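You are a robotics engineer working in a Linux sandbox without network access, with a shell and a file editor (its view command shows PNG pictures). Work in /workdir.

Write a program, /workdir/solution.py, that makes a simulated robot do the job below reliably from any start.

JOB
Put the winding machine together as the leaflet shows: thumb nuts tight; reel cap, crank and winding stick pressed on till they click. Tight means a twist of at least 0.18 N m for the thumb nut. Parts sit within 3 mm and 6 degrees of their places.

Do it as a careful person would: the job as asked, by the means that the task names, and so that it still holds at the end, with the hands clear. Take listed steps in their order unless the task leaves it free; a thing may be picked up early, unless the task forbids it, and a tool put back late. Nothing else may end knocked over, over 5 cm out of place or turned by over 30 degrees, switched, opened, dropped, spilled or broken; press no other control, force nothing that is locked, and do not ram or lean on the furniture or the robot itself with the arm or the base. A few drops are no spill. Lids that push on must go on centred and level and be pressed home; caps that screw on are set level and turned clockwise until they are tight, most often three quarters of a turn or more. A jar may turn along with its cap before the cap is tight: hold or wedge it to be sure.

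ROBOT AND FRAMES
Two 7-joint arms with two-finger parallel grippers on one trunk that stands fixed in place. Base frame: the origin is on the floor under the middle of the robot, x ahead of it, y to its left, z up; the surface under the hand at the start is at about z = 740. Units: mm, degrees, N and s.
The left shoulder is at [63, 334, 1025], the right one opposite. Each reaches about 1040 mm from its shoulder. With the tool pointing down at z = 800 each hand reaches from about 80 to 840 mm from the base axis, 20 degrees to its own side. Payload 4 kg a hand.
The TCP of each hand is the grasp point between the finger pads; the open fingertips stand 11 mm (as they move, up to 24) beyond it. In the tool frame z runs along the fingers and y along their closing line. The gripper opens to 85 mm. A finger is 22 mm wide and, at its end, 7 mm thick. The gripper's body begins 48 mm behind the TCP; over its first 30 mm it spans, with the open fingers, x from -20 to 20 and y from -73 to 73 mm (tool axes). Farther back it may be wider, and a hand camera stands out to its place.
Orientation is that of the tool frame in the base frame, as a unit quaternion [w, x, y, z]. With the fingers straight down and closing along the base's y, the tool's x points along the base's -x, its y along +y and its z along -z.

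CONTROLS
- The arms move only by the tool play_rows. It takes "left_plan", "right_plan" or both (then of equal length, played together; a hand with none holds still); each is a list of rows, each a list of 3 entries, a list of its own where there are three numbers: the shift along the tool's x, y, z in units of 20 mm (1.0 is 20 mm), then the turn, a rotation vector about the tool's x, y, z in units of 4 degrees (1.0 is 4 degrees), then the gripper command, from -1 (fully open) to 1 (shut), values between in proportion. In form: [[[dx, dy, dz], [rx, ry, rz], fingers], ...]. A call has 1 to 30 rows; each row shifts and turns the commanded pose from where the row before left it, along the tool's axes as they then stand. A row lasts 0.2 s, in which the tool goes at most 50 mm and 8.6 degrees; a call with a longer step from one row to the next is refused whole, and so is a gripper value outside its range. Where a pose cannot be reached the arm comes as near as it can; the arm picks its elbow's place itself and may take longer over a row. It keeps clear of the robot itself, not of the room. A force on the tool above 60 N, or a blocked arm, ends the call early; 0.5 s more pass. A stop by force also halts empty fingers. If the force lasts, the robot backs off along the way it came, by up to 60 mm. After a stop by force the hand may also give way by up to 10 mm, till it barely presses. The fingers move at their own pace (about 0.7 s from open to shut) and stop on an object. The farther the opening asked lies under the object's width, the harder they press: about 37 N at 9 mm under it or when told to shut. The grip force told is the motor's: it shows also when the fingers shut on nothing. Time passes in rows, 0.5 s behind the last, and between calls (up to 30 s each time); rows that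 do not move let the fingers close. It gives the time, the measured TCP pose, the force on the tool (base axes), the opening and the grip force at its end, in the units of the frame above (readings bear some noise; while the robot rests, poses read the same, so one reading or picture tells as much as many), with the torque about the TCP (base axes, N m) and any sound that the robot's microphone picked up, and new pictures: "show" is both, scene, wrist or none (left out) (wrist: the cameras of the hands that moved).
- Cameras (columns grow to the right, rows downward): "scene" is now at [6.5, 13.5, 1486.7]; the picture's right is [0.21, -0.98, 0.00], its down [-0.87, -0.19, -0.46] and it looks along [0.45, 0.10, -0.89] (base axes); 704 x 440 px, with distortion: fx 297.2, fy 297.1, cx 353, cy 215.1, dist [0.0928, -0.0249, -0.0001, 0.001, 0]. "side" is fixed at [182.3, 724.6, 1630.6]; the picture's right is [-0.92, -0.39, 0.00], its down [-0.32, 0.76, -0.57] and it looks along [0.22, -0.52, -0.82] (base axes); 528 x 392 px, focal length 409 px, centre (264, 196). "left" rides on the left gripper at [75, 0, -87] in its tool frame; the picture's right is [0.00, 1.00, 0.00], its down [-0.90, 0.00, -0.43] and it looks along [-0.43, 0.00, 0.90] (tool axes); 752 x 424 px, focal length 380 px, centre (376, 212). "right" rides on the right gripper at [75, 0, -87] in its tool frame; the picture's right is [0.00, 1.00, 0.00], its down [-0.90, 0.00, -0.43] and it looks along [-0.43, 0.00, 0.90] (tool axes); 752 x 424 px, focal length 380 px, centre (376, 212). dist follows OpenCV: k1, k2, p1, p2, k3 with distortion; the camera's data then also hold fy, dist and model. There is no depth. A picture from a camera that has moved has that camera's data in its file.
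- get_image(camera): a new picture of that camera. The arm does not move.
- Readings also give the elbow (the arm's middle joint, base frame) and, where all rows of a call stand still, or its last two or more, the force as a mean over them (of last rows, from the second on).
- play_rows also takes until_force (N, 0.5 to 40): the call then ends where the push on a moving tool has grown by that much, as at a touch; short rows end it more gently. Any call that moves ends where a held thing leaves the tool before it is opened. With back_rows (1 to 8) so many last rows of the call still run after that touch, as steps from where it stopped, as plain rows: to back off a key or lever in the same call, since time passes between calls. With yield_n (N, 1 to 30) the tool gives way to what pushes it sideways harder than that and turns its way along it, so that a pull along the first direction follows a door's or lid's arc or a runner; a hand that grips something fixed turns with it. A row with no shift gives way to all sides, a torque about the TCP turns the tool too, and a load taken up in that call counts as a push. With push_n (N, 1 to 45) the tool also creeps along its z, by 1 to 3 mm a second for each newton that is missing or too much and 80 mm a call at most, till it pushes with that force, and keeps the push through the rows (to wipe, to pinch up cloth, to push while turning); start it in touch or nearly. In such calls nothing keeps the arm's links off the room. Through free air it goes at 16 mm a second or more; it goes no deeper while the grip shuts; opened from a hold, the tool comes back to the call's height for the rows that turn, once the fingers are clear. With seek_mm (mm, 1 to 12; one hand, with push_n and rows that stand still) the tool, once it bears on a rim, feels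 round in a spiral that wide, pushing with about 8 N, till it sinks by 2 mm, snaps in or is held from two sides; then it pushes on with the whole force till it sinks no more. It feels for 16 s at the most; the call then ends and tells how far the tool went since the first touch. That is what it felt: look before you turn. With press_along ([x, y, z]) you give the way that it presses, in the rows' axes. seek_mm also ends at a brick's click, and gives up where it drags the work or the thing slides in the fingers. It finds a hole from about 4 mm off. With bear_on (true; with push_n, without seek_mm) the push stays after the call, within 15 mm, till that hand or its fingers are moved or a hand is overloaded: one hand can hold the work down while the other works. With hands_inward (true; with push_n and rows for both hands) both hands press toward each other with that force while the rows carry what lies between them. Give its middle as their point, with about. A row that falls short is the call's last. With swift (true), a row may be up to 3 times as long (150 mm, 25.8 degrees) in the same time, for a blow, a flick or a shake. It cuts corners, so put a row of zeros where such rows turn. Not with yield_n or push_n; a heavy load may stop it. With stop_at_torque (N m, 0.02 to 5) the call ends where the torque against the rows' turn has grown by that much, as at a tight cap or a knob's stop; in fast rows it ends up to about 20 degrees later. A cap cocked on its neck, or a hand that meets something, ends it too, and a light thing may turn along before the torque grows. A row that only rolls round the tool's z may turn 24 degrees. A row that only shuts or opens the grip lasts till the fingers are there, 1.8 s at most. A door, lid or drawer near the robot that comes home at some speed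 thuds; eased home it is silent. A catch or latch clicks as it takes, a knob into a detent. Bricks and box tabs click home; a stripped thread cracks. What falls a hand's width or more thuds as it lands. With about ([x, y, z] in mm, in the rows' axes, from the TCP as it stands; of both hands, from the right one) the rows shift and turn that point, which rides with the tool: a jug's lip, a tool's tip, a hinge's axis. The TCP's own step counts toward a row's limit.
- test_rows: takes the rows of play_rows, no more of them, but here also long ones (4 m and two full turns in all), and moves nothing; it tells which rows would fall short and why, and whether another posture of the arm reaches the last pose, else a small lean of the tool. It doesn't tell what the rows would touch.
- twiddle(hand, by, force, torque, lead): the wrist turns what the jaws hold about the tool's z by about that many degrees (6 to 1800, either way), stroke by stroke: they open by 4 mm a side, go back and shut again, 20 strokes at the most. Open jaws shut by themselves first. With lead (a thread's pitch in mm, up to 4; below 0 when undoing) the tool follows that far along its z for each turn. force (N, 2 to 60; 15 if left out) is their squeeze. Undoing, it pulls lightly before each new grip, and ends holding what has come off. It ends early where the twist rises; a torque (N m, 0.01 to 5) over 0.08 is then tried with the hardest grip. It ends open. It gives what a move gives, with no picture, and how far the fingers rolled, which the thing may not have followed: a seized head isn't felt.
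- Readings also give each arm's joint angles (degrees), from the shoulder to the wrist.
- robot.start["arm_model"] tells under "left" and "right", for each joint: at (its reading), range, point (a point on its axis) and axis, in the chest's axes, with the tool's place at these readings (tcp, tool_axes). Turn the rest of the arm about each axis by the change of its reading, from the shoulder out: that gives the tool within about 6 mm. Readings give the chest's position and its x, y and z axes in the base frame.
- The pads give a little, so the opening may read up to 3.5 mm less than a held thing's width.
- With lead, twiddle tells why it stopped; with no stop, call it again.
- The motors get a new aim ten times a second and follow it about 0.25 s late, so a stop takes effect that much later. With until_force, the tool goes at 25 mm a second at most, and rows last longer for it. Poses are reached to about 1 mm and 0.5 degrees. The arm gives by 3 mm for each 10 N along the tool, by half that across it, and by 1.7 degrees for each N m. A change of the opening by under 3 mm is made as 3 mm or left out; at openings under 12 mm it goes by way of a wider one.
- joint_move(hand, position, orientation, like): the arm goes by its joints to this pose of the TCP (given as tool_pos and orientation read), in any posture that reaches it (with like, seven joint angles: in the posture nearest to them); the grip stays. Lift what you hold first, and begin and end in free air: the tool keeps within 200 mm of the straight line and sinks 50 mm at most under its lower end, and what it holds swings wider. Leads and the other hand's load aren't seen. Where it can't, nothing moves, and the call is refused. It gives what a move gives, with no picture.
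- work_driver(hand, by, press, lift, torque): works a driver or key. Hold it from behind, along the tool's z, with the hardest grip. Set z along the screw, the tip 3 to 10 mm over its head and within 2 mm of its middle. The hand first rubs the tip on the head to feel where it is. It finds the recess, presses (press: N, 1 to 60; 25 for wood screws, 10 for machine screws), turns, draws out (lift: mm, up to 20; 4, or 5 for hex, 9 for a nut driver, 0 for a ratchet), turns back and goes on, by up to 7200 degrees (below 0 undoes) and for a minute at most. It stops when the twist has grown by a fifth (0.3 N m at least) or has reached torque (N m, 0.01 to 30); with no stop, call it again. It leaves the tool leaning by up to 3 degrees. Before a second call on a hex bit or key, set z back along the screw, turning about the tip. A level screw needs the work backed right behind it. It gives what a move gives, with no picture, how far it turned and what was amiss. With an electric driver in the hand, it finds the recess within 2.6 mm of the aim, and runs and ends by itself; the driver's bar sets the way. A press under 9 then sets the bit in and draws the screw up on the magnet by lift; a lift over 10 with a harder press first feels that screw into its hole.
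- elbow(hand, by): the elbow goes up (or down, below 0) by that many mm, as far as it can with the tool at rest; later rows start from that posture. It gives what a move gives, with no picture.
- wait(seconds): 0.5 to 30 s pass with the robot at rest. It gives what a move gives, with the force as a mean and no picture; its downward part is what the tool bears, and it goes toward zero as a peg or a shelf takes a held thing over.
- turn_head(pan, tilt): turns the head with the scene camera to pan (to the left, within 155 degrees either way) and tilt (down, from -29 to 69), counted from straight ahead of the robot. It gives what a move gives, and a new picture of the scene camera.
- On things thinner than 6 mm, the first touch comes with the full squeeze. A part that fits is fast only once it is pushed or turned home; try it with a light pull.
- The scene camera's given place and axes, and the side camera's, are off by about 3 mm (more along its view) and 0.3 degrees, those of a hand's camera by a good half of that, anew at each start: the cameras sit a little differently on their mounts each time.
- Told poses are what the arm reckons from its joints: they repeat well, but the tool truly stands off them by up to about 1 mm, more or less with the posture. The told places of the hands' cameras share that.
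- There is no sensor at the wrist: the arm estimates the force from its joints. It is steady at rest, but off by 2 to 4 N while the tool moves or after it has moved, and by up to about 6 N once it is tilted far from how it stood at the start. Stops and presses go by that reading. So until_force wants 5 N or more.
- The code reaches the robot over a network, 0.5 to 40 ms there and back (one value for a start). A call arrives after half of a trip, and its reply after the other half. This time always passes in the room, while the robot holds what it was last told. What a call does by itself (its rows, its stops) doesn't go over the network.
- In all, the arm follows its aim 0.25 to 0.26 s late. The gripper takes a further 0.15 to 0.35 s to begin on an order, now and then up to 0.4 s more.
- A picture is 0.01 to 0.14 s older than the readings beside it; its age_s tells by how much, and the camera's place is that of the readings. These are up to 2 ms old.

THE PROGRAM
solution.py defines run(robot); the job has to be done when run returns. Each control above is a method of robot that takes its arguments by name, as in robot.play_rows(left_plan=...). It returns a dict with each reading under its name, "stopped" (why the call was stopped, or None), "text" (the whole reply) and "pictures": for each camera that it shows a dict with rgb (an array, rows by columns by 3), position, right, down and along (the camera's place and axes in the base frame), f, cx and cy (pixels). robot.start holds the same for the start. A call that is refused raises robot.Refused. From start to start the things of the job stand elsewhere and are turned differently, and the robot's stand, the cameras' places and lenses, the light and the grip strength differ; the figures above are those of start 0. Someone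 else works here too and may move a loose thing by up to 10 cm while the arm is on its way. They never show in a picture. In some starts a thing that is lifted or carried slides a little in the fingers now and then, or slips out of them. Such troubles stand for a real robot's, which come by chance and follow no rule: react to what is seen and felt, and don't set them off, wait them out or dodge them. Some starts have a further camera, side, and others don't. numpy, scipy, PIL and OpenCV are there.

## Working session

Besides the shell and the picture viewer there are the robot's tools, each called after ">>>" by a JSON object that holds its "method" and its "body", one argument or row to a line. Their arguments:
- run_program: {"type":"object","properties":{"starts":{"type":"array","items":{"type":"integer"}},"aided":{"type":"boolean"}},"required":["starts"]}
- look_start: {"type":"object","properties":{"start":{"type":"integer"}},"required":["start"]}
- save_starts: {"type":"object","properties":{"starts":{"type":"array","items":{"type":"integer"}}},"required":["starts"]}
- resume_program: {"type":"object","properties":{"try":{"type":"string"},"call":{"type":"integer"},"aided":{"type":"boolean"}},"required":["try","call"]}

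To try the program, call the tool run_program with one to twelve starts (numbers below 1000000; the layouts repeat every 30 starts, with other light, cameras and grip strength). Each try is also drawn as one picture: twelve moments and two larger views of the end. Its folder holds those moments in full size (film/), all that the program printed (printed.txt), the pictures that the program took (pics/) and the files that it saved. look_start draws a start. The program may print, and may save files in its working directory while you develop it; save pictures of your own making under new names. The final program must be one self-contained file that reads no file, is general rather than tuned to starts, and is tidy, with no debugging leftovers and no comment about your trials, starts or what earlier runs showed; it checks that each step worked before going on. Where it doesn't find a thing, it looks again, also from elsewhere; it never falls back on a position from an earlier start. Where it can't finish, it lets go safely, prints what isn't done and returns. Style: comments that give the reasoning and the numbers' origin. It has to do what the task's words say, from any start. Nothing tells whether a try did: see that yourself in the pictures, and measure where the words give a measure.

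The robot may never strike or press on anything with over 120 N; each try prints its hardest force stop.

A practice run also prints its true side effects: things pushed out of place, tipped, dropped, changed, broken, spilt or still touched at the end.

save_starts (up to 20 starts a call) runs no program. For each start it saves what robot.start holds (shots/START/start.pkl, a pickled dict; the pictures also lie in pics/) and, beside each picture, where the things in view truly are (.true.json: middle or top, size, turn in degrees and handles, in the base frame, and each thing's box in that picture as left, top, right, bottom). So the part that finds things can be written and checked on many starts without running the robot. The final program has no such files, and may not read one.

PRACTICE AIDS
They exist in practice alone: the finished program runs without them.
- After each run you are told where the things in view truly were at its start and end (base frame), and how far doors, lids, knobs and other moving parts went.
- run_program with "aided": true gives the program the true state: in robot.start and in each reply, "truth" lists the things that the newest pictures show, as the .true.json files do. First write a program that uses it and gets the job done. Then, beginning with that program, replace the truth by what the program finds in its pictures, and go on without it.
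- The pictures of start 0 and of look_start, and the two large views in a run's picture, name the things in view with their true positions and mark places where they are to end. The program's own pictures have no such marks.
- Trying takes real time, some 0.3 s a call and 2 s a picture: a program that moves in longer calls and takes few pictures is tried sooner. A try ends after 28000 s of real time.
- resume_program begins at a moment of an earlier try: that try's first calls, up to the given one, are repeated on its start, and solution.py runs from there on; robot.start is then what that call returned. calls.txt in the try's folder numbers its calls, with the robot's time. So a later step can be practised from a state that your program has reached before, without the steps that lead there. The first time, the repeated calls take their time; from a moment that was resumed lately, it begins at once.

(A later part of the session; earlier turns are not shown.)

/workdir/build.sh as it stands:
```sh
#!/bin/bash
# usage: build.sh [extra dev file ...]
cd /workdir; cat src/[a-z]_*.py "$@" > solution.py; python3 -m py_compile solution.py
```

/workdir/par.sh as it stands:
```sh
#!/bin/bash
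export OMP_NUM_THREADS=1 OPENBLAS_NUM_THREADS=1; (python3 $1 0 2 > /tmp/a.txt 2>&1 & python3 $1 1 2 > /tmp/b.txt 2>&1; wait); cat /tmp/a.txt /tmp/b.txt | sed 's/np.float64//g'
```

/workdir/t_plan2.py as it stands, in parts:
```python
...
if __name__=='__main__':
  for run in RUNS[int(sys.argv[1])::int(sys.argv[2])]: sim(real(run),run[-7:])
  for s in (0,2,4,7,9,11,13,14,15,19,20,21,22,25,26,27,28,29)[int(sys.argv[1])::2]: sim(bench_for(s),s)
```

```bash
cd /workdir; cat t_plan.py; cat dev.py; cat stats.py; ls runs runs/*
```

```text
# offline: plan every step for the 30 layouts from the truth (trays from the scene picture)
from dev import *
log=lambda *a,**k:None
import dev; dev.log=log
class R: pass
def bench_for(s):
    r=R(); r.start=pickle.load(open(f'shots/{s}/start.pkl','rb')); job=Job(r); b=job.bench
    sc=View(r.start['pictures']['scene']); plate,_=find_patch(sc,greenness,(280,130),(560,0,750),350,range(-120,-59,3))
    for a in b.arms:
        a.plate=plate; tray,_=find_patch(sc,greyness,(240,266),plate((-310*a.side,-10,-5)),90,range(-114,-65,2)); b.trays.append(tray); b.fixtures.append(Thing('tray',tray,RIM))
    for t in TRUTH[s]:
        k=NAMES[t['name']]; m=MODELS[k]; z=t['foot_top_z'][0]
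        if t['tilt']<20:
            p=level(*t['centre'][:2],z,t['yaw'])
            if k=='crank': p=p@level(-17,0,0)
        else: p=level(*t['centre'][:2],z,t['yaw'])@ways_to_rest(k)[-1].stance
        b.loose.append(Thing(k,p))
    return job
if __name__=='__main__':
  for s in range(int(sys.argv[1]),30,int(sys.argv[2])):
    t0=time.time(); job=bench_for(s); b=job.bench; o=[]
    for _,kind,seat in STEPS:
        if not any(t.kind==kind for t in b.loose): b.mounted.append((kind,seat)); continue
        for n in range(4):
            try: m,d=job.next_move(kind,seat)
            except Trouble as e: o.append(f'{kind[:6]}:NONE'); b.loose.remove([t for t in b.loose if t.kind==kind][0]); break
            b.loose.remove(m.thing)
            sl=min(m.arm.slack(m.goal@m.hold.hand),m.arm.slack(m.start@m.hold.hand))
            if not d or m.room<4 or sl<10 or s==0: o.append(f"{kind[:6]}:{m.arm.name[0]}{'D' if d else 'P'}r{m.room}l{angle_between(m.hold.hand.R[:,2],-UP):.0f}s{sl:.0f}"+(f'z{m.hold.hand((0,0,tip_reach(m.hold.width)))[[0,2]].round(1)}' if s==0 else ''))
            if d: break
            b.loose.append(Thing(kind,m.goal))
        b.mounted.append((kind,seat))
    print(s,f'{time.time()-t0:.0f}s',' '.join(o),flush=True)
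"""dev helpers: exec the sources into this namespace"""
import glob,pickle,json,sys,time,os
for _f in sorted(glob.glob('/workdir/src/[a-y]_*.py')): exec(compile(open(_f).read(),_f,'exec'))
from PIL import Image
def PK(f): return pickle.load(open(f,'rb'))['pic']
def overlay(view,items,box=None,sc=3,gain=1.3,pad=14):
    """items: (model,pose[,colour])"""
    pts=[(view.project(view.edges(it[0],it[1])[0]),view.edges(it[0],it[1])[2],it[2] if len(it)>2 else (0,255,0)) for it in items]
    if box is None:
        c=view.project(items[0][1](items[0][0].skin)); box=(*(c.min(0)-pad),*(c.max(0)+pad))
    x0,y0,x1,y1=[int(v) for v in box]; x0=min(max(x0,0),view.size[0]-8);y0=min(max(y0,0),view.size[1]-8);x1=max(min(x1,view.size[0]),x0+8);y1=max(min(y1,view.size[1]),y0+8)
    im=np.clip(view.rgb[y0:y1,x0:x1]*gain,0,255).astype('uint8')
    im=cv2.resize(im,None,fx=sc,fy=sc,interpolation=cv2.INTER_CUBIC)
    for uv,w,col in pts:
        for (u,v),ww in zip(uv,w):
            cv2.circle(im,(int(((u-x0+.5)*sc-.5)*16),int(((v-y0+.5)*sc-.5)*16)),16 if sc>1.5 else 8,col if ww==1 else (255,0,255),-1,cv2.LINE_AA,4)
    return np.ascontiguousarray(im[::-1,::-1]) if view.dist is None else im
def sheet(ims,out='/tmp/m.png',width=1600):
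    x=y=h=0;pos=[]
    for m in ims:
        if x+m.shape[1]>width and x: x=0;y+=h;h=0
        pos.append((x,y));x+=m.shape[1]+2;h=max(h,m.shape[0]+2)
    W=np.zeros((y+h,max(p[0]+m.shape[1] for p,m in zip(pos,ims)),3),'uint8')
    for (x,y),m in zip(pos,ims): W[y:y+m.shape[0],x:x+m.shape[1]]=m
    Image.fromarray(W).save(out)
def label(im,s):
    im=np.ascontiguousarray(im)
    for i,t in enumerate(s.split('\n')): cv2.putText(im,t,(2,12+13*i),0,0.42,(255,255,0),1,cv2.LINE_AA)
    return im
def PIC(f):
    """picture dict from a run's png"""
    d=json.load(open(f[:-4]+'.json')); d={k:(np.array(v) if isinstance(v,list) else v) for k,v in d.items()}
    d['rgb']=np.array(Image.open(f).convert('RGB')); return d
def WV(f,mount=Pose(),opening=85):
    v=View(PIC(f),mount); v.tool=v.told@HAND_CAMERA.inverse(); v.blockers.append((hand_model(opening),v.tool)); return v
def survey_of(run,hand):
    c=pickle.load(open(f'{run}/cal.pkl','rb'))[hand]
    fs=sorted(glob.glob(f'{run}/pics/*_{hand}.png'))[1:]
    m=Pose(*c['mount'])
    return [WV(f,m) for f in fs],Pose(*c['plate']),Pose(*c['tray'])
def tune(build,params,cases,free,steps=(1,.5,.25),rounds=2):
    """coordinate ascent on edge support; cases: [pose,views]"""
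    def score(p,refit=True):
        m=build(**p); s=0
        for c in cases:
            q=fit(m,c[0],c[1],free,(2,1.5)); s+=edge_support(m,q,c[1])
        return s/len(cases)
    for st in steps:
        for _ in range(rounds):
            m=build(**params)
            for c in cases: c[0]=fit(m,c[0],c[1],free)
            best=score(params)
            for k in params:
                for d in (st,-st):
                    moved=False
                    while True:
                        p=dict(params); p[k]+=d; s=score(p)
                        if s>best+1e-4: best=s;params=p;moved=True
                        else: break
                    if moved: break
            print(st,round(best,3),params,flush=True)
    return params
NAMES = {'drive wheel': 'drive wheel', 'idler wheel': 'idler wheel', 'spindle wheel': 'spindle wheel', 'spacer sleeve': 'sleeve', 'bridge bar': 'bridge bar', 'tension disc': 'disc',
         'tension spring': 'spring', 'strip reel': 'reel', 'guide roller': 'roller', 'thumb nut': 'thumb nut', 'reel cap': 'cap', 'hand crank': 'crank'}
TRUTH=pickle.load(open('/workdir/truth30.pkl','rb'))
def truth_of(run): return [dict(t,kind=NAMES[t['name']]) for t in TRUTH[int(run.split('start')[1])%30]]
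RUNS=sorted(glob.glob('/workdir/runs/00[79]_*'))
def load_sweeps(run):
  sweeps=[];known=[]
  for hand in ('left','right'):
    V,plate,tr=survey_of(run,hand); V=V[3:7]; side=1 if hand=='left' else -1
    tray=locate(FELT,Pose([*tr.t[:2],745],tr.R),V)
    g=tray(np.stack([*np.meshgrid(np.linspace(-110,110,20),np.linspace(-120,120,20)),np.zeros((20,20))],-1).reshape(-1,3))
    g=np.median(np.vstack([log_colour(sample(v.rgb,v.project(g[v.sees(g)])[None])[0]) for v in V if v.sees(g).any()]),0)
    for v in V: v.grey=g
    def floor(plan,tray=tray):
        q=(plan-tray.t[:2])@tray.R[:2,:2]; return np.where((np.abs(q)<(128,143)).all(-1),745.,740.)
    c=tray([(-side*x,y,0) for x in (-150,270) for y in (-170,200)])
    sweeps.append(Sweep(V,c.min(0),c.max(0),floor)); known+=[Thing('tray',tray,RIM),Thing('plate',plate,PLATE)]
  return sweeps,known,plate
def show(th,V,n=2,sc=3):
    V2=[v for v in V if v.sees(th.pose(th.model.skin)).mean()>.5][:n]
    return [label(overlay(v,[(th.model,th.pose)],sc=sc,pad=16),f'{th.kind} t{th.tilt:.0f}\n{th.score:.2f} e{edge_support(th.model,th.pose,[v]):.2f} c{colour_support(th.model,th.pose,[v]):.2f}') for v in V2]
def load_full(run):
  """sweeps of a full-job run (3 plate + 5 tray pictures per arm)"""
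  sweeps=[];known=[]; cf=run+'/cal2.pkl'; cache=pickle.load(open(cf,'rb')) if os.path.exists(cf) else {}
  L=[l for l in open(run+'/log.txt') if ' plate left' in l or ' plate right' in l or ' tray ' in l]
  num=lambda s:[float(x) for x in s.replace('[',' ').replace(']',' ').split()[3:]]
  for hand in ('left','right'):
    side=1 if hand=='left' else -1; fs=sorted(glob.glob(f'{run}/pics/*_{hand}.png'))[1:9]
    if hand not in cache:
      p=num([l for l in L if 'plate '+hand in l][0]); t=num([l for l in L if 'tray '+hand in l][0])
      m,plate,_=calibrate([WV(f) for f in fs[:3]],level(*p[3:7]))
      V=[WV(f,m) for f in fs[3:]]
      tray=max([locate(FELT,level(t[0],t[1],745,y),V) for y in (-98,-90,-82)],key=lambda q:edge_support(FELT,q,V))
      cache[hand]=[(x.t,x.R) for x in (m,plate,tray)]; pickle.dump(cache,open(cf,'wb'))
    m,plate,tray=[Pose(*x) for x in cache[hand]]; V=[WV(f,m) for f in fs[3:]]
    felt=tray([(x,y,0) for x in range(-110,111,11) for y in range(-120,121,12)])
    g=np.median(log_colour(np.vstack([sample(v.rgb,v.project(felt)[None])[0][v.sees(felt)] for v in V])),0)
    for v in V: v.grey=g
    def floor(plan,tray=tray):
        q=(plan-tray.t[:2])@tray.R[:2,:2]; return np.where((np.abs(q)<(128,143)).all(-1),tray.t[2],740.)
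    c=tray([(-side*(x+30),y,0) for x in (-180,240) for y in (-170,200)])
    sweeps.append(Sweep(V,c.min(0),c.max(0),floor)); known+=[Thing('tray',tray,RIM),Thing('plate',plate,PLATE)]
  return sweeps,known,plate
def load_any(run): return load_sweeps(run) if os.path.exists(run+'/cal.pkl') else load_full(run)
RUNS+=sorted(glob.glob('/workdir/runs/010_*'))
import sys,re,glob,numpy as np
def vec(s): return np.array([float(x) for x in s.split()])
for d in sorted(glob.glob(f'runs/{sys.argv[1]}_*'),key=lambda d:int(d.split('start')[1])):
    L=open(d+'/log.txt').read().split('\n'); kind='';o=[];seeks=[]
    for l in L:
        w=l.split()
        if len(w)<2: continue
        V=[vec(x) for x in re.findall(r'\[([-\d. ]+)\]',l)]
        if w[1]=='>': kind=' '.join(w[2:4]).replace(' left','').replace(' right','')[:7]+('*' if 'prepare' in l else ''); o+= [f'{kind}'] if 'prepare' in l else []
        elif w[1]=='see':
            if float(w[2])<.45: o.append(f'{kind} see {w[2]}')
        elif w[1]=='hover' and 'TRUE' in l and 'stick' not in kind:
            if np.linalg.norm(V[0][:2])>1.6 or abs(V[0][2])>2.5: o.append(f'{kind} hoverr {V[0]}')
        elif w[1]=='seek': seeks.append(kind)
        elif w[1]=='seen':
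            s=float(l.split(']')[1].split()[1])
            if s<.55 or abs(V[0][2])>2.8: o.append(f'{kind} seen {V[0][2]} {s}')
        elif w[1]=='TROUBLE': o.append(f'{w[0]}!'+' '.join(w[2:])[:60])
        elif w[1]=='END': o.append(' '.join(w[1:]))
    print(d.split('start')[1],'; '.join(o),'| seeks',','.join(seeks))
runs:
003_start0
004_start0
005_start23
006_start28
007_start1
007_start5
007_start8
008_start16
009_start33
009_start36
009_start40
009_start42
009_start47
009_start48
009_start53
009_start54
010_start60
010_start63
010_start72
010_start76
011_start102
011_start103
011_start106
011_start90
011_start91
011_start92
011_start93
011_start94
011_start95
011_start96
011_start97
011_start98

runs/003_start0:
base0.pkl
base1.pkl
base2.pkl
base3.pkl
base4.pkl
base5.pkl
calls.txt
film
film.png
leaf0.pkl
leaf1.pkl
leaf2.pkl
leaf3.pkl
leaf4.pkl
leaf5.pkl
leaf6.pkl
leaf7.pkl
leaf8.pkl
pics
printed.txt
solution.py
tl0.pkl
tl1.pkl
tl2.pkl
tl3.pkl
tr0.pkl
tr1.pkl
tr2.pkl

runs/004_start0:
calls.txt
film
film.png
fing-0.5.pkl
fing-1.pkl
fing0.4.pkl
fing0.8.pkl
fing0.pkl
fing1.pkl
pics
printed.txt
side0.2.pkl
side0.8.pkl
solution.py

runs/005_start23:
bar_t.pkl
calls.txt
cap_s.pkl
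cap_t.pkl
crank_s.pkl
crank_t.pkl
disc_s.pkl
disc_t.pkl
drive_s.pkl
drive_t.pkl
film
film.png
idler_s.pkl
idler_t.pkl
nut_s.pkl
nut_t.pkl
pics
printed.txt
reel_s.pkl
reel_t.pkl
roller_s.pkl
roller_t.pkl
sleeve_s.pkl
sleeve_t.pkl
solution.py
spindle_t.pkl
spring_s.pkl
spring_t.pkl
stick_s.pkl
stick_t.pkl

runs/006_start28:
b00.pkl
b01.pkl
b02.pkl
b03.pkl
b04.pkl
b05.pkl
b06.pkl
b07.pkl
b08.pkl
b09.pkl
b10.pkl
b11.pkl
b12.pkl
b13.pkl
b14.pkl
b15.pkl
b16.pkl
b17.pkl
b18.pkl
b19.pkl
b20.pkl
b21.pkl
b22.pkl
b23.pkl
b24.pkl
b25.pkl
b26.pkl
b27.pkl
b28.pkl
b29.pkl
calls.txt
film
film.png
pics
printed.txt
solution.py

runs/007_start1:
cal.pkl
calls.txt
cand.pkl
film
film.png
pics
printed.txt
seen.pkl
solution.py

runs/007_start5:
cal.pkl
calls.txt
cand.pkl
film
film.png
pics
printed.txt
seen.pkl
solution.py

runs/007_start8:
cal.pkl
calls.txt
cand.pkl
film
film.png
pics
printed.txt
seen.pkl
solution.py

runs/008_start16:
cal.pkl
calls.txt
film
film.png
pics
printed.txt
solution.py

runs/009_start33:
cal.pkl
calls.txt
cand.pkl
film
film.png
pics
printed.txt
seen.pkl
solution.py

runs/009_start36:
cal.pkl
calls.txt
cand.pkl
film
film.png
pics
printed.txt
seen.pkl
solution.py

runs/009_start40:
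cal.pkl
calls.txt
cand.pkl
film
film.png
pics
printed.txt
seen.pkl
solution.py

runs/009_start42:
cal.pkl
calls.txt
cand.pkl
film
film.png
pics
printed.txt
seen.pkl
solution.py

runs/009_start47:
cal.pkl
calls.txt
cand.pkl
film
film.png
pics
printed.txt
seen.pkl
solution.py

runs/009_start48:
cal.pkl
calls.txt
cand.pkl
film
film.png
pics
printed.txt
seen.pkl
solution.py

runs/009_start53:
cal.pkl
calls.txt
cand.pkl
film
film.png
pics
printed.txt
seen.pkl
solution.py

runs/009_start54:
cal.pkl
calls.txt
cand.pkl
film
film.png
pics
printed.txt
seen.pkl
solution.py

runs/010_start60:
cal2.pkl
calls.txt
cand.pkl
film
film.png
log.txt
pics
printed.txt
solution.py

runs/010_start63:
cal2.pkl
calls.txt
cand.pkl
film
film.png
log.txt
pics
printed.txt
solution.py

runs/010_start72:
cal2.pkl
calls.txt
cand.pkl
film
film.png
log.txt
pics
printed.txt
solution.py

runs/010_start76:
cal2.pkl
calls.txt
cand.pkl
film
film.png
log.txt
pics
printed.txt
solution.py

runs/011_start102:
log.txt
pics
printed.txt
solution.py

runs/011_start103:
log.txt
pics
printed.txt
solution.py

runs/011_start106:
log.txt
pics
printed.txt
solution.py

runs/011_start90:
calls.txt
film
film.png
log.txt
pics
printed.txt
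solution.py

runs/011_start91:
log.txt
pics
printed.txt
solution.py

runs/011_start92:
calls.txt
film
film.png
log.txt
pics
printed.txt
solution.py

runs/011_start93:
calls.txt
film
film.png
log.txt
pics
printed.txt
solution.py

runs/011_start94:
calls.txt
film
film.png
log.txt
pics
printed.txt
solution.py

runs/011_start95:
log.txt
pics
printed.txt
solution.py

runs/011_start96:
log.txt
pics
printed.txt
solution.py

runs/011_start97:
calls.txt
film
film.png
log.txt
pics
printed.txt
solution.py

runs/011_start98:
calls.txt
film
film.png
log.txt
pics
printed.txt
solution.py
```

```bash
cd /workdir; sed -i 's/for run in RUNS\[int/for run in RUNS[:11][int/' t_plan2.py; time ./par.sh t_plan2.py
```

```text
_start1 11s sleeve:lPr5t0/0s44/40w18m4.1 crank:rPr5t35/55s34/20w14m2.4
_start8 7s idler :rDr5t0/0s5/51 roller:lPr5t34/55s46/17w20m3.9 crank:rPr5t6/4s17/26w13.5m4.2 crank:lPr5t35/55s24/29w14m2.1
start36 13s idler :rDr5t0/0s6/41 crank:rPr5t12/11s31/37w13.5m4.2 crank:lPr5t35/55s24/33w14m2.7
start42 8s thumb :lDr5t0/0s5/44 crank:rPr5t18/19s22/39w13.5m4.2 crank:lPr5t35/55s10/35w14m2.1 crank:lDr5t1/0s3/33 stick:rDr5t0/0s3/38
start48 8s sleeve:lPr5t0/0s40/40w18m4.1 thumb :lPr5t0/0s23/40w25.5m3.2 crank:rPr5t4/4s32/38w13.5m4.2 crank:lPr5t35/55s21/23w14m2.7
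start54 9s 
0 11s thumb :lPr5t15/15s20/33w25.5m3.2 crank:rPr1t19/19s8/45w13.5m2.9 crank:lPr5t35/55s11/5w14m2.7 crank:rDr5t1/0s4/39
4 10s thumb :lDr5t0/0s6/45 crank:rPr5t11/11s12/36w13.5m4.2 crank:rPr5t35/55s3/37w14m2.7
9 11s crank:rPr5t11/11s20/26w13.5m4.2 crank:rPr5t35/55s32/29w14m2.7
13 6s disc:lDr5t0/0s4/27 crank:rDr5t0/0s6/45
15 15s sleeve:lPr5t0/0s42/28w18m4.1 crank:rPr5t4/4s21/28w14m4.3 crank:rPr5t35/55s29/41w14m2.7
20 8s crank:rPr5t11/11s40/35w13.5m4.2 crank:rPr5t35/55s21/26w14m2.7
22 10s crank:rPr5t4/4s17/27w14m4.3 crank:rPr5t35/55s27/40w14m2.7
26 6s crank:rPr5t4/4s21/32w14m4.3 crank:rPr5t35/55s48/29w14m2.7
28 9s thumb :lDr5t0/0s6/40 crank:rPr5t11/11s15/35w13.5m4.2 crank:lPr5t35/55s20/43w14m2.7
_start5 11s crank:rPr5t5/4s15/36w13.5m4.2 crank:lPr5t35/55s36/43w14m1.8
start33 14s sleeve:lPr5t15/15s33/46w18m4.0 sleeve:lPr5t0/0s35/38w18m4.1 roller:lPr5t35/55s48/24w20m4.1 crank:rPr3t35/55s24/33w14m1.2
start40 11s crank:rPr5t2/4s13/25w13.5m4.2 crank:lPr5t35/55s23/37w14m2.7
start47 6s crank:rPr5t9/4s17/26w13.5m4.2 crank:rPr5t35/55s9/23w14m2.7
start53 7s sleeve:lPr5t0/0s47/35w18m4.1 thumb :lPr5t0/0s24/35w25.5m3.2
2 8s crank:rPr5t4/4s17/31w14m4.3 crank:rPr5t35/55s30/28w14m2.7
7 7s crank:rPr5t11/11s23/26w13.5m4.2 crank:lPr5t35/55s20/30w14m2.7
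11 27s sleeve:lPr5t0/0s36/44w18m4.1 sleeve:lPr5t0/0s29/44w18m4.1 roller:lPr5t0/0s29/34w20m4.6 crank:rPr5t4/4s24/39w13.5m4.2 crank:rPr5t35/55s14/36w14m2.7
14 15s sleeve:lPr5t0/0s43/29w18m4.1 crank:rPr5t31/31s32/35w13.5m2.8 crank:rPr5t35/55s30/14w14m2.7
19 12s thumb :lDr5t0/0s4/50 thumb :lPr5t15/15s15/25w25.5m2.7 crank:rPr5t11/11s15/20w13.5m4.2 crank:lPr5t35/55s10/21w14m2.7
21 8s crank:rPr5t4/4s12/30w14m4.3 crank:rPr5t35/55s28/39w14m2.7
25 5s 
27 4s 
29 12s crank:rPr5t11/11s22/22w13.5m4.2 crank:lPr5t35/55s10/32w14m2.7
real	2m37.274s
user	3m5.752s
sys	0m5.770s
```

```bash
cd /workdir; ./build.sh; (nohup sh -c 'for i in $(seq 1 600); do echo $(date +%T) $(free -m | sed -n 2p) >> /tmp/mem.txt; sleep 10; done' > /dev/null 2>&1 &); echo ok
```

```text
ok
```

>>> {"method": "run_program", "body": {
  "starts": [120,121,124,125,126,128,131,132,133],
  "aided": true
}}

```text
start 120: the program ran to its end; ended at 1402 s after 486 calls; force stops 0; side effects: none; picture: runs/012_start120/film.png
truly, at the start (base frame, mm): drive wheel middle [431.0, -332.0, 768.0], turned -89.0 degrees; idler wheel middle [429.0, -252.0, 752.0], turned -89.0 degrees; spindle wheel middle [427.0, -182.0, 768.0], turned -89.0 degrees; spacer sleeve middle [391.0, 534.0, 750.0], turned 127.0 degrees; spacer sleeve middle [526.0, 272.0, 755.0], turned -91.0 degrees; bridge bar middle [519.0, -255.0, 761.0], turned -89.0 degrees; tension disc middle [462.0, 333.0, 749.0], turned -91.0 degrees; tension disc middle [461.0, 273.0, 749.0], turned -91.0 degrees; tension spring middle [401.0, 274.0, 753.0], turned -91.0 degrees; strip reel middle [509.0, 423.0, 758.0], turned -91.0 degrees; guide roller middle [463.0, 528.0, 752.0], turned 5.0 degrees; thumb nut middle [321.0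, 388.0, 752.0], turned 74.0 degrees; thumb nut middle [342.0, 335.0, 752.0], turned -91.0 degrees; thumb nut middle [341.0, 275.0, 752.0], turned -91.0 degrees; reel cap middle [429.0, 424.0, 753.0], turned -91.0 degrees; hand crank middle [304.0, -346.0, 754.0], turned -69.0 degrees
truly, at the end (base frame, mm): drive wheel middle [507.0, -15.0, 777.0], turned -89.0 degrees; idler wheel middle [506.0, 32.0, 760.0], turned -89.0 degrees; spindle wheel middle [507.0, 64.0, 776.0], turned -89.0 degrees; spacer sleeve middle [506.0, -62.0, 760.0], turned 126.0 degrees; spacer sleeve middle [507.0, 111.0, 760.0], turned -90.0 degrees; bridge bar middle [506.0, 25.0, 774.0], turned 90.0 degrees; tension disc middle [439.0, 95.0, 754.0], turned -91.0 degrees; tension disc middle [439.0, 96.0, 762.0], turned -92.0 degrees; strip reel middle [452.0, 165.0, 763.0], turned -91.0 degrees; guide roller middle [435.0, 31.0, 762.0], turned 5.0 degrees; thumb nut middle [439.0, 95.0, 788.0], turned -22.0 degrees; thumb nut middle [507.0, 110.0, 785.0], turned -111.0 degrees; thumb nut middle [507.0, -62.0, 785.0], turned -100.0 degrees; reel cap middle [452.0, 165.0, 786.0], turned -91.0 degrees; hand crank middle [507.0, -32.0, 808.0], turned -89.0 degrees; winding stick middle [507.0, 64.0, 823.0], turned -88.0 degrees
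Trying again: the disc is not where it was seen.
Trying again: the crank lies a little otherwise than it was seen.
END 17 1402.4 wall 3769

start 121: the program ran to its end; ended at 1452 s after 490 calls; force stops 0; side effects: none; picture: runs/012_start121/film.png
truly, at the start (base frame, mm): drive wheel middle [643.0, -454.0, 768.0], turned -91.0 degrees; idler wheel middle [535.0, -359.0, 752.0], turned 75.0 degrees; spindle wheel middle [647.0, -304.0, 768.0], turned -91.0 degrees; spacer sleeve middle [669.0, 421.0, 750.0], turned 155.0 degrees; spacer sleeve middle [737.0, 178.0, 755.0], turned -89.0 degrees; bridge bar middle [735.0, -382.0, 761.0], turned -91.0 degrees; tension disc middle [671.0, 237.0, 749.0], turned -89.0 degrees; tension disc middle [672.0, 177.0, 749.0], turned -89.0 degrees; tension spring middle [612.0, 176.0, 753.0], turned -89.0 degrees; strip reel middle [748.0, 429.0, 753.0], turned -7.0 degrees; guide roller middle [611.0, 235.0, 757.0], turned -89.0 degrees; thumb nut middle [535.0, 281.0, 752.0], turned -160.0 degrees; thumb nut middle [551.0, 234.0, 752.0], turned -89.0 degrees; thumb nut middle [552.0, 174.0, 752.0], turned -89.0 degrees; reel cap middle [527.0, 345.0, 753.0], turned -97.0 degrees; hand crank middle [542.0, -470.0, 754.0], turned 121.0 degrees
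truly, at the end (base frame, mm): drive wheel middle [707.0, -117.0, 777.0], turned -92.0 degrees; idler wheel middle [707.0, -68.0, 760.0], turned 146.0 degrees; spindle wheel middle [707.0, -37.0, 776.0], turned -93.0 degrees; spacer sleeve middle [707.0, -162.0, 760.0], turned 154.0 degrees; spacer sleeve middle [707.0, 10.0, 760.0], turned -88.0 degrees; bridge bar middle [706.0, -77.0, 774.0], turned 90.0 degrees; tension disc middle [640.0, -5.0, 762.0], turned -84.0 degrees; tension disc middle [639.0, -5.0, 754.0], turned -89.0 degrees; strip reel middle [652.0, 65.0, 763.0], turned -8.0 degrees; guide roller middle [635.0, -70.0, 762.0], turned -90.0 degrees; thumb nut middle [639.0, -5.0, 788.0], turned -120.0 degrees; thumb nut middle [707.0, -162.0, 785.0], turned -97.0 degrees; thumb nut middle [707.0, 10.0, 785.0], turned -96.0 degrees; reel cap middle [652.0, 65.0, 786.0], turned -167.0 degrees; hand crank middle [707.0, -135.0, 808.0], turned -91.0 degrees; winding stick middle [706.0, -35.0, 823.0], turned -93.0 degrees
Trying again: the crank lies a little otherwise than it was seen.
END 17 1451.8 wall 3911

start 124: the program ran to its end; ended at 1445 s after 485 calls; force stops 0; side effects: none; picture: runs/012_start124/film.png
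truly, at the start (base frame, mm): drive wheel middle [466.0, -440.0, 768.0], turned -93.0 degrees; idler wheel middle [470.0, -360.0, 752.0], turned -93.0 degrees; spindle wheel middle [473.0, -291.0, 768.0], turned -93.0 degrees; spacer sleeve middle [586.0, 238.0, 755.0], turned -88.0 degrees; spacer sleeve middle [587.0, 178.0, 755.0], turned -88.0 degrees; bridge bar middle [559.0, -370.0, 761.0], turned -93.0 degrees; tension disc middle [482.0, 427.0, 744.0], turned -160.0 degrees; tension disc middle [522.0, 177.0, 749.0], turned -88.0 degrees; tension spring middle [462.0, 175.0, 753.0], turned -88.0 degrees; strip reel middle [563.0, 328.0, 758.0], turned -88.0 degrees; guide roller middle [383.0, 298.0, 757.0], turned -102.0 degrees; thumb nut middle [378.0, 355.0, 752.0], turned 45.0 degrees; thumb nut middle [401.0, 234.0, 752.0], turned -88.0 degrees; thumb nut middle [402.0, 174.0, 752.0], turned -88.0 degrees; reel cap middle [535.0, 412.0, 748.0], turned 156.0 degrees; hand crank middle [372.0, -456.0, 754.0], turned -114.0 degrees
truly, at the end (base frame, mm): drive wheel middle [556.0, -116.0, 777.0], turned -94.0 degrees; idler wheel middle [557.0, -68.0, 760.0], turned -92.0 degrees; spindle wheel middle [557.0, -37.0, 776.0], turned -96.0 degrees; spacer sleeve middle [556.0, -162.0, 760.0], turned -83.0 degrees; spacer sleeve middle [556.0, 10.0, 760.0], turned -88.0 degrees; bridge bar middle [556.0, -75.0, 774.0], turned 90.0 degrees; tension disc middle [488.0, -5.0, 754.0], turned -160.0 degrees; tension disc middle [489.0, -5.0, 762.0], turned -90.0 degrees; tension spring middle [488.0, -5.0, 774.0], turned -61.0 degrees; strip reel middle [501.0, 65.0, 763.0], turned -88.0 degrees; guide roller middle [484.0, -70.0, 762.0], turned -102.0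 degrees; thumb nut middle [557.0, -162.0, 785.0], turned 42.0 degrees; thumb nut middle [557.0, 10.0, 785.0], turned -104.0 degrees; thumb nut middle [489.0, -5.0, 788.0], turned -105.0 degrees; reel cap middle [502.0, 65.0, 786.0], turned 156.0 degrees; hand crank middle [556.0, -132.0, 808.0], turned -90.0 degrees
Trying again: the thumb nut is not where it was seen.
Trying again: the crank lies a little otherwise than it was seen.
END 17 1445.2 wall 3887

start 125: the program ran to its end; ended at 1413 s after 463 calls; force stops 0; side effects: none; picture: runs/012_start125/film.png
truly, at the start (base frame, mm): drive wheel middle [585.0, -399.0, 763.0], turned -171.0 degrees; idler wheel middle [592.0, -235.0, 752.0], turned -90.0 degrees; spindle wheel middle [592.0, -165.0, 768.0], turned -90.0 degrees; spacer sleeve middle [474.0, 445.0, 755.0], turned -108.0 degrees; spacer sleeve middle [682.0, 280.0, 755.0], turned -90.0 degrees; bridge bar middle [682.0, -240.0, 761.0], turned -90.0 degrees; tension disc middle [617.0, 340.0, 749.0], turned -90.0 degrees; tension disc middle [617.0, 280.0, 749.0], turned -90.0 degrees; tension spring middle [557.0, 280.0, 753.0], turned -90.0 degrees; strip reel middle [662.0, 430.0, 758.0], turned -90.0 degrees; guide roller middle [606.0, 523.0, 752.0], turned 41.0 degrees; thumb nut middle [480.0, 398.0, 752.0], turned 57.0 degrees; thumb nut middle [497.0, 340.0, 752.0], turned -90.0 degrees; thumb nut middle [497.0, 280.0, 752.0], turned -90.0 degrees; reel cap middle [676.0, 525.0, 748.0], turned -11.0 degrees; hand crank middle [495.0, -288.0, 754.0], turned -179.0 degrees
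truly, at the end (base frame, mm): drive wheel middle [657.0, -16.0, 777.0], turned -171.0 degrees; idler wheel middle [657.0, 32.0, 760.0], turned -90.0 degrees; spindle wheel middle [657.0, 64.0, 776.0], turned -90.0 degrees; spacer sleeve middle [657.0, -61.0, 760.0], turned -170.0 degrees; spacer sleeve middle [657.0, 110.0, 760.0], turned -90.0 degrees; bridge bar middle [657.0, 24.0, 774.0], turned 90.0 degrees; tension disc middle [588.0, 95.0, 762.0], turned -90.0 degrees; tension disc middle [589.0, 95.0, 754.0], turned -89.0 degrees; tension spring middle [589.0, 95.0, 774.0], turned -131.0 degrees; strip reel middle [602.0, 165.0, 763.0], turned -90.0 degrees; guide roller middle [585.0, 30.0, 762.0], turned 41.0 degrees; thumb nut middle [589.0, 95.0, 788.0], turned -3.0 degrees; thumb nut middle [657.0, -62.0, 785.0], turned -98.0 degrees; thumb nut middle [657.0, 110.0, 785.0], turned -101.0 degrees; reel cap middle [602.0, 165.0, 786.0], turned -10.0 degrees; hand crank middle [657.0, -33.0, 808.0], turned -90.0 degrees
END 17 1413.0 wall 3887

start 126: the program ran to its end; ended at 1418 s after 490 calls; force stops 0; side effects: none; picture: runs/012_start126/film.png
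truly, at the start (base frame, mm): drive wheel middle [492.0, -365.0, 768.0], turned -90.0 degrees; idler wheel middle [377.0, -277.0, 752.0], turned -158.0 degrees; spindle wheel middle [492.0, -215.0, 768.0], turned -90.0 degrees; spacer sleeve middle [580.0, 284.0, 755.0], turned -91.0 degrees; spacer sleeve middle [579.0, 224.0, 755.0], turned -91.0 degrees; bridge bar middle [582.0, -290.0, 761.0], turned -90.0 degrees; tension disc middle [515.0, 285.0, 749.0], turned -91.0 degrees; tension disc middle [514.0, 225.0, 749.0], turned -91.0 degrees; tension spring middle [454.0, 226.0, 753.0], turned -91.0 degrees; strip reel middle [561.0, 374.0, 758.0], turned -91.0 degrees; guide roller middle [455.0, 286.0, 757.0], turned -91.0 degrees; thumb nut middle [371.0, 403.0, 752.0], turned -165.0 degrees; thumb nut middle [408.0, 470.0, 747.0], turned 171.0 degrees; thumb nut middle [394.0, 226.0, 752.0], turned -91.0 degrees; reel cap middle [461.0, 466.0, 748.0], turned 73.0 degrees; hand crank middle [401.0, -439.0, 749.0], turned -175.0 degrees
truly, at the end (base frame, mm): drive wheel middle [557.0, -67.0, 777.0], turned -91.0 degrees; idler wheel middle [557.0, -18.0, 760.0], turned -82.0 degrees; spindle wheel middle [557.0, 13.0, 776.0], turned -91.0 degrees; spacer sleeve middle [557.0, -113.0, 760.0], turned -59.0 degrees; spacer sleeve middle [557.0, 59.0, 760.0], turned -91.0 degrees; bridge bar middle [557.0, -27.0, 774.0], turned 90.0 degrees; tension disc middle [489.0, 45.0, 762.0], turned -91.0 degrees; tension disc middle [489.0, 46.0, 754.0], turned -91.0 degrees; strip reel middle [502.0, 115.0, 763.0], turned -90.0 degrees; guide roller middle [485.0, -20.0, 762.0], turned -91.0 degrees; thumb nut middle [557.0, 60.0, 785.0], turned 109.0 degrees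; thumb nut middle [489.0, 45.0, 788.0], turned 159.0 degrees; thumb nut middle [557.0, -112.0, 785.0], turned -101.0 degrees; reel cap middle [502.0, 115.0, 786.0], turned 73.0 degrees; hand crank middle [557.0, -86.0, 807.0], turned -91.0 degrees; winding stick middle [557.0, 13.0, 823.0], turned -90.0 degrees
Trying again: the sleeve is not where it was seen.
END 17 1417.9 wall 3804

start 128: the program ran to its end; ended at 1420 s after 470 calls; force stops 0; side effects: none; picture: runs/012_start128/film.png
truly, at the start (base frame, mm): drive wheel middle [478.0, -293.0, 768.0], turned -103.0 degrees; idler wheel middle [377.0, -301.0, 752.0], turned 175.0 degrees; spindle wheel middle [512.0, -147.0, 768.0], turned -103.0 degrees; spacer sleeve middle [584.0, 383.0, 755.0], turned -90.0 degrees; spacer sleeve middle [584.0, 323.0, 755.0], turned -90.0 degrees; bridge bar middle [582.0, -241.0, 761.0], turned -103.0 degrees; tension disc middle [579.0, 575.0, 744.0], turned 164.0 degrees; tension disc middle [519.0, 323.0, 749.0], turned -90.0 degrees; tension spring middle [459.0, 323.0, 753.0], turned -90.0 degrees; strip reel middle [512.0, 578.0, 753.0], turned 128.0 degrees; guide roller middle [396.0, 563.0, 750.0], turned 176.0 degrees; thumb nut middle [399.0, 443.0, 752.0], turned -90.0 degrees; thumb nut middle [399.0, 383.0, 752.0], turned -90.0 degrees; thumb nut middle [399.0, 323.0, 752.0], turned -90.0 degrees; reel cap middle [397.0, 502.0, 753.0], turned 93.0 degrees; hand crank middle [397.0, -203.0, 754.0], turned -31.0 degrees
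truly, at the end (base frame, mm): drive wheel middle [557.0, 34.0, 777.0], turned -100.0 degrees; idler wheel middle [557.0, 82.0, 760.0], turned -174.0 degrees; spindle wheel middle [557.0, 113.0, 776.0], turned -102.0 degrees; spacer sleeve middle [558.0, 160.0, 760.0], turned -90.0 degrees; spacer sleeve middle [557.0, -12.0, 760.0], turned -93.0 degrees; bridge bar middle [557.0, 73.0, 774.0], turned 90.0 degrees; tension disc middle [489.0, 145.0, 762.0], turned 164.0 degrees; tension disc middle [489.0, 146.0, 754.0], turned -90.0 degrees; tension spring middle [489.0, 145.0, 774.0], turned -65.0 degrees; strip reel middle [502.0, 215.0, 763.0], turned 128.0 degrees; guide roller middle [485.0, 81.0, 762.0], turned 168.0 degrees; thumb nut middle [557.0, 160.0, 785.0], turned -102.0 degrees; thumb nut middle [557.0, -12.0, 785.0], turned -101.0 degrees; thumb nut middle [489.0, 145.0, 788.0], turned -99.0 degrees; reel cap middle [502.0, 215.0, 786.0], turned 93.0 degrees; hand crank middle [557.0, 15.0, 808.0], turned -90.0 degrees
END 17 1419.7 wall 3805

start 131: the program ran to its end; ended at 1465 s after 513 calls; force stops 0; side effects: none; picture: runs/012_start131/film.png
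truly, at the start (base frame, mm): drive wheel middle [631.0, -460.0, 768.0], turned -92.0 degrees; idler wheel middle [634.0, -380.0, 752.0], turned -92.0 degrees; spindle wheel middle [637.0, -310.0, 768.0], turned -92.0 degrees; spacer sleeve middle [732.0, 190.0, 755.0], turned -90.0 degrees; spacer sleeve middle [732.0, 130.0, 755.0], turned -90.0 degrees; bridge bar middle [724.0, -388.0, 761.0], turned -92.0 degrees; tension disc middle [667.0, 190.0, 749.0], turned -90.0 degrees; tension disc middle [667.0, 130.0, 749.0], turned -90.0 degrees; tension spring middle [607.0, 130.0, 753.0], turned -90.0 degrees; strip reel middle [712.0, 280.0, 758.0], turned -90.0 degrees; guide roller middle [761.0, 367.0, 752.0], turned 96.0 degrees; thumb nut middle [547.0, 250.0, 752.0], turned -90.0 degrees; thumb nut middle [534.0, 179.0, 752.0], turned -127.0 degrees; thumb nut middle [547.0, 130.0, 752.0], turned -90.0 degrees; reel cap middle [619.0, 369.0, 748.0], turned -173.0 degrees; hand crank middle [518.0, -405.0, 754.0], turned 96.0 degrees
truly, at the end (base frame, mm): drive wheel middle [707.0, -167.0, 777.0], turned -93.0 degrees; idler wheel middle [707.0, -118.0, 760.0], turned -92.0 degrees; spindle wheel middle [707.0, -87.0, 776.0], turned -95.0 degrees; spacer sleeve middle [707.0, -39.0, 760.0], turned -89.0 degrees; spacer sleeve middle [707.0, -212.0, 760.0], turned -92.0 degrees; bridge bar middle [707.0, -127.0, 774.0], turned 90.0 degrees; tension disc middle [639.0, -54.0, 762.0], turned -90.0 degrees; tension disc middle [639.0, -54.0, 754.0], turned -90.0 degrees; tension spring middle [640.0, -55.0, 774.0], turned -121.0 degrees; strip reel middle [652.0, 15.0, 763.0], turned -92.0 degrees; guide roller middle [635.0, -119.0, 762.0], turned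 97.0 degrees; thumb nut middle [639.0, -55.0, 788.0], turned -97.0 degrees; thumb nut middle [707.0, -212.0, 785.0], turned -137.0 degrees; thumb nut middle [707.0, -40.0, 785.0], turned -103.0 degrees; reel cap middle [652.0, 15.0, 786.0], turned -172.0 degrees; hand crank middle [706.0, -186.0, 807.0], turned -91.0 degrees
Trying again: the idler wheel is not where it was seen.
END 17 1465.2 wall 3925

start 132: the program ran to its end; ended at 625 s after 209 calls; force stops 0; side effects: none; picture: runs/012_start132/film.png
truly, at the start (base frame, mm): drive wheel middle [434.0, -435.0, 768.0], turned -93.0 degrees; idler wheel middle [326.0, -343.0, 752.0], turned -141.0 degrees; spindle wheel middle [443.0, -285.0, 768.0], turned -93.0 degrees; spacer sleeve middle [327.0, 260.0, 755.0], turned 83.0 degrees; spacer sleeve middle [532.0, 180.0, 755.0], turned -90.0 degrees; bridge bar middle [528.0, -365.0, 761.0], turned -93.0 degrees; tension disc middle [467.0, 240.0, 749.0], turned -90.0 degrees; tension disc middle [467.0, 180.0, 749.0], turned -90.0 degrees; tension spring middle [407.0, 180.0, 753.0], turned -90.0 degrees; strip reel middle [569.0, 431.0, 753.0], turned 149.0 degrees; guide roller middle [482.0, 421.0, 752.0], turned 113.0 degrees; thumb nut middle [328.0, 336.0, 752.0], turned -144.0 degrees; thumb nut middle [369.0, 418.0, 747.0], turned -83.0 degrees; thumb nut middle [347.0, 180.0, 752.0], turned -90.0 degrees; reel cap middle [432.0, 330.0, 753.0], turned -90.0 degrees; hand crank middle [328.0, -422.0, 754.0], turned 43.0 degrees
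truly, at the end (base frame, mm): drive wheel middle [507.0, -116.0, 776.0], turned -94.0 degrees; idler wheel middle [507.0, -68.0, 760.0], turned -65.0 degrees; spindle wheel middle [507.0, -37.0, 776.0], turned -94.0 degrees; spacer sleeve middle [506.0, -161.0, 760.0], turned 21.0 degrees; spacer sleeve middle [507.0, 11.0, 760.0], turned -90.0 degrees; bridge bar middle [507.0, -75.0, 774.0], turned 90.0 degrees; tension disc middle [467.0, 240.0, 749.0], turned -90.0 degrees; tension disc middle [467.0, 180.0, 749.0], turned -90.0 degrees; tension spring middle [407.0, 180.0, 753.0], turned -90.0 degrees; strip reel middle [569.0, 431.0, 753.0], turned 149.0 degrees; guide roller middle [482.0, 421.0, 752.0], turned 113.0 degrees; thumb nut middle [328.0, 336.0, 752.0], turned -144.0 degrees; thumb nut middle [369.0, 418.0, 747.0], turned -83.0 degrees; thumb nut middle [507.0, 10.0, 785.0], turned -105.0 degrees; reel cap middle [432.0, 330.0, 753.0], turned -90.0 degrees; hand crank middle [328.0, -422.0, 754.0], turned 43.0 degrees
as the arm can: row 3 (row 3: joint 6, 7 at its end (1 is at the shoulder); short by 6.0 mm and 7.0 degrees)).
Trying again: the left arm was stopped on its way (left hand out of reach, approached as far as the arm can: row 3 (row 3: joint 6, 7 at its end (1 is at the shoulder); short by 3.0 mm and 7.0 degrees)).
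Trying again: the left arm was stopped on its way (left hand out of reach, approached as far as the arm can: row 3 (row 3: joint 6, 7 at its end (1 is at the shoulder); short by 8.0 mm and 8.0 degrees)).
Trying again: the left arm was stopped on its way (left hand out of reach, approached as far as the arm can: row 3 (row 3: joint 6, 7 at its end (1 is at the shoulder); short by 6.0 mm and 8.0 degrees)).
Trying again: the left arm was stopped on its way (left hand out of reach, approached as far as the arm can: row 3 (row 3: joint 6, 7 at its end (1 is at the shoulder); short by 6.0 mm and 7.0 degrees)).
Trying again: the left arm was stopped on its way (left hand out of reach, approached as far as the arm can: row 3 (row 3: joint 6, 7 at its end (1 is at the shoulder); short by 6.0 mm and 8.0 degrees)).
Trying again: the left arm was stopped on its way (left hand out of reach, approached as far as the arm can: row 3 (row 3: joint 6, 7 at its end (1 is at the shoulder); short by 6.0 mm and 7.0 degrees)).
Trying again: the left arm was stopped on its way (left hand out of reach, approached as far as the arm can: row 3 (row 3: joint 6, 7 at its end (1 is at the shoulder); short by 6.0 mm and 8.0 degrees)).
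Trying again: the left arm was stopped on its way (left hand out of reach, approached as far as the arm can: row 3 (row 3: joint 6, 7 at its end (1 is at the shoulder); short by 6.0 mm and 8.0 degrees)).
Stopped: the thumb nut could not be fitted. Not done: thumb nut on the right stud pin; disc on the tension pin; disc on the tension pin; spring on the tension pin; thumb nut on the tension pin; roller on the roller pin; reel on the reel pin; cap on the reel pin; crank on the drive pin; stick on the spindle pin.
Could not withdraw: the left arm was stopped on its way (left hand out of reach, approached as far as the arm can: row 3 (row 3: joint 6, 7 at its end (1 is at the shoulder); short by 22.0 mm and 8.0 degrees)).
Could not withdraw: the left arm was stopped on its way (left hand out of reach, approached as far as the arm can: row 3 (row 3: joint 6, 7 at its end (1 is at the shoulder); short by 25.0 mm and 8.0 degrees)).
END 7 624.8 wall 1752

start 133: the program ran to its end; ended at 510 s after 202 calls; force stops 0; side effects: none; picture: runs/012_start133/film.png
truly, at the start (base frame, mm): drive wheel middle [461.0, -319.0, 768.0], turned -90.0 degrees; idler wheel middle [462.0, -239.0, 752.0], turned -90.0 degrees; spindle wheel middle [462.0, -169.0, 768.0], turned -90.0 degrees; spacer sleeve middle [371.0, 529.0, 750.0], turned 17.0 degrees; spacer sleeve middle [582.0, 280.0, 755.0], turned -90.0 degrees; bridge bar middle [552.0, -244.0, 761.0], turned -90.0 degrees; tension disc middle [368.0, 340.0, 749.0], turned 167.0 degrees; tension disc middle [517.0, 280.0, 749.0], turned -90.0 degrees; tension spring middle [457.0, 280.0, 753.0], turned -90.0 degrees; strip reel middle [562.0, 430.0, 758.0], turned -90.0 degrees; guide roller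 middle [503.0, 506.0, 752.0], turned 35.0 degrees; thumb nut middle [384.0, 418.0, 752.0], turned -127.0 degrees; thumb nut middle [367.0, 470.0, 752.0], turned 100.0 degrees; thumb nut middle [397.0, 280.0, 752.0], turned -90.0 degrees; reel cap middle [559.0, 501.0, 748.0], turned 66.0 degrees; hand crank middle [372.0, -261.0, 763.0], turned -90.0 degrees
truly, at the end (base frame, mm): drive wheel middle [557.0, -15.0, 776.0], turned -91.0 degrees; idler wheel middle [557.0, 32.0, 760.0], turned -90.0 degrees; spindle wheel middle [557.0, 64.0, 776.0], turned -90.0 degrees; spacer sleeve middle [557.0, -61.0, 760.0], turned 17.0 degrees; spacer sleeve middle [557.0, 110.0, 760.0], turned -90.0 degrees; bridge bar middle [557.0, 24.0, 774.0], turned 90.0 degrees; tension disc middle [368.0, 340.0, 749.0], turned 167.0 degrees; tension disc middle [517.0, 280.0, 749.0], turned -90.0 degrees; tension spring middle [457.0, 280.0, 753.0], turned -90.0 degrees; strip reel middle [562.0, 430.0, 758.0], turned -90.0 degrees; guide roller middle [503.0, 506.0, 752.0], turned 35.0 degrees; thumb nut middle [417.0, 350.0, 752.0], turned -130.0 degrees; thumb nut middle [557.0, 110.0, 786.0], turned -164.0 degrees; thumb nut middle [397.0, 280.0, 752.0], turned -90.0 degrees; reel cap middle [559.0, 501.0, 748.0], turned 66.0 degrees; hand crank middle [372.0, -261.0, 763.0], turned -90.0 degrees
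Trying again: the thumb nut is not where it was seen.
Stopped: a thumb nut did not get tight. Not done: thumb nut on the left stud pin; thumb nut on the right stud pin; disc on the tension pin; disc on the tension pin; spring on the tension pin; thumb nut on the tension pin; roller on the roller pin; reel on the reel pin; cap on the reel pin; crank on the drive pin; stick on the spindle pin.
END 6 509.9 wall 1329
```

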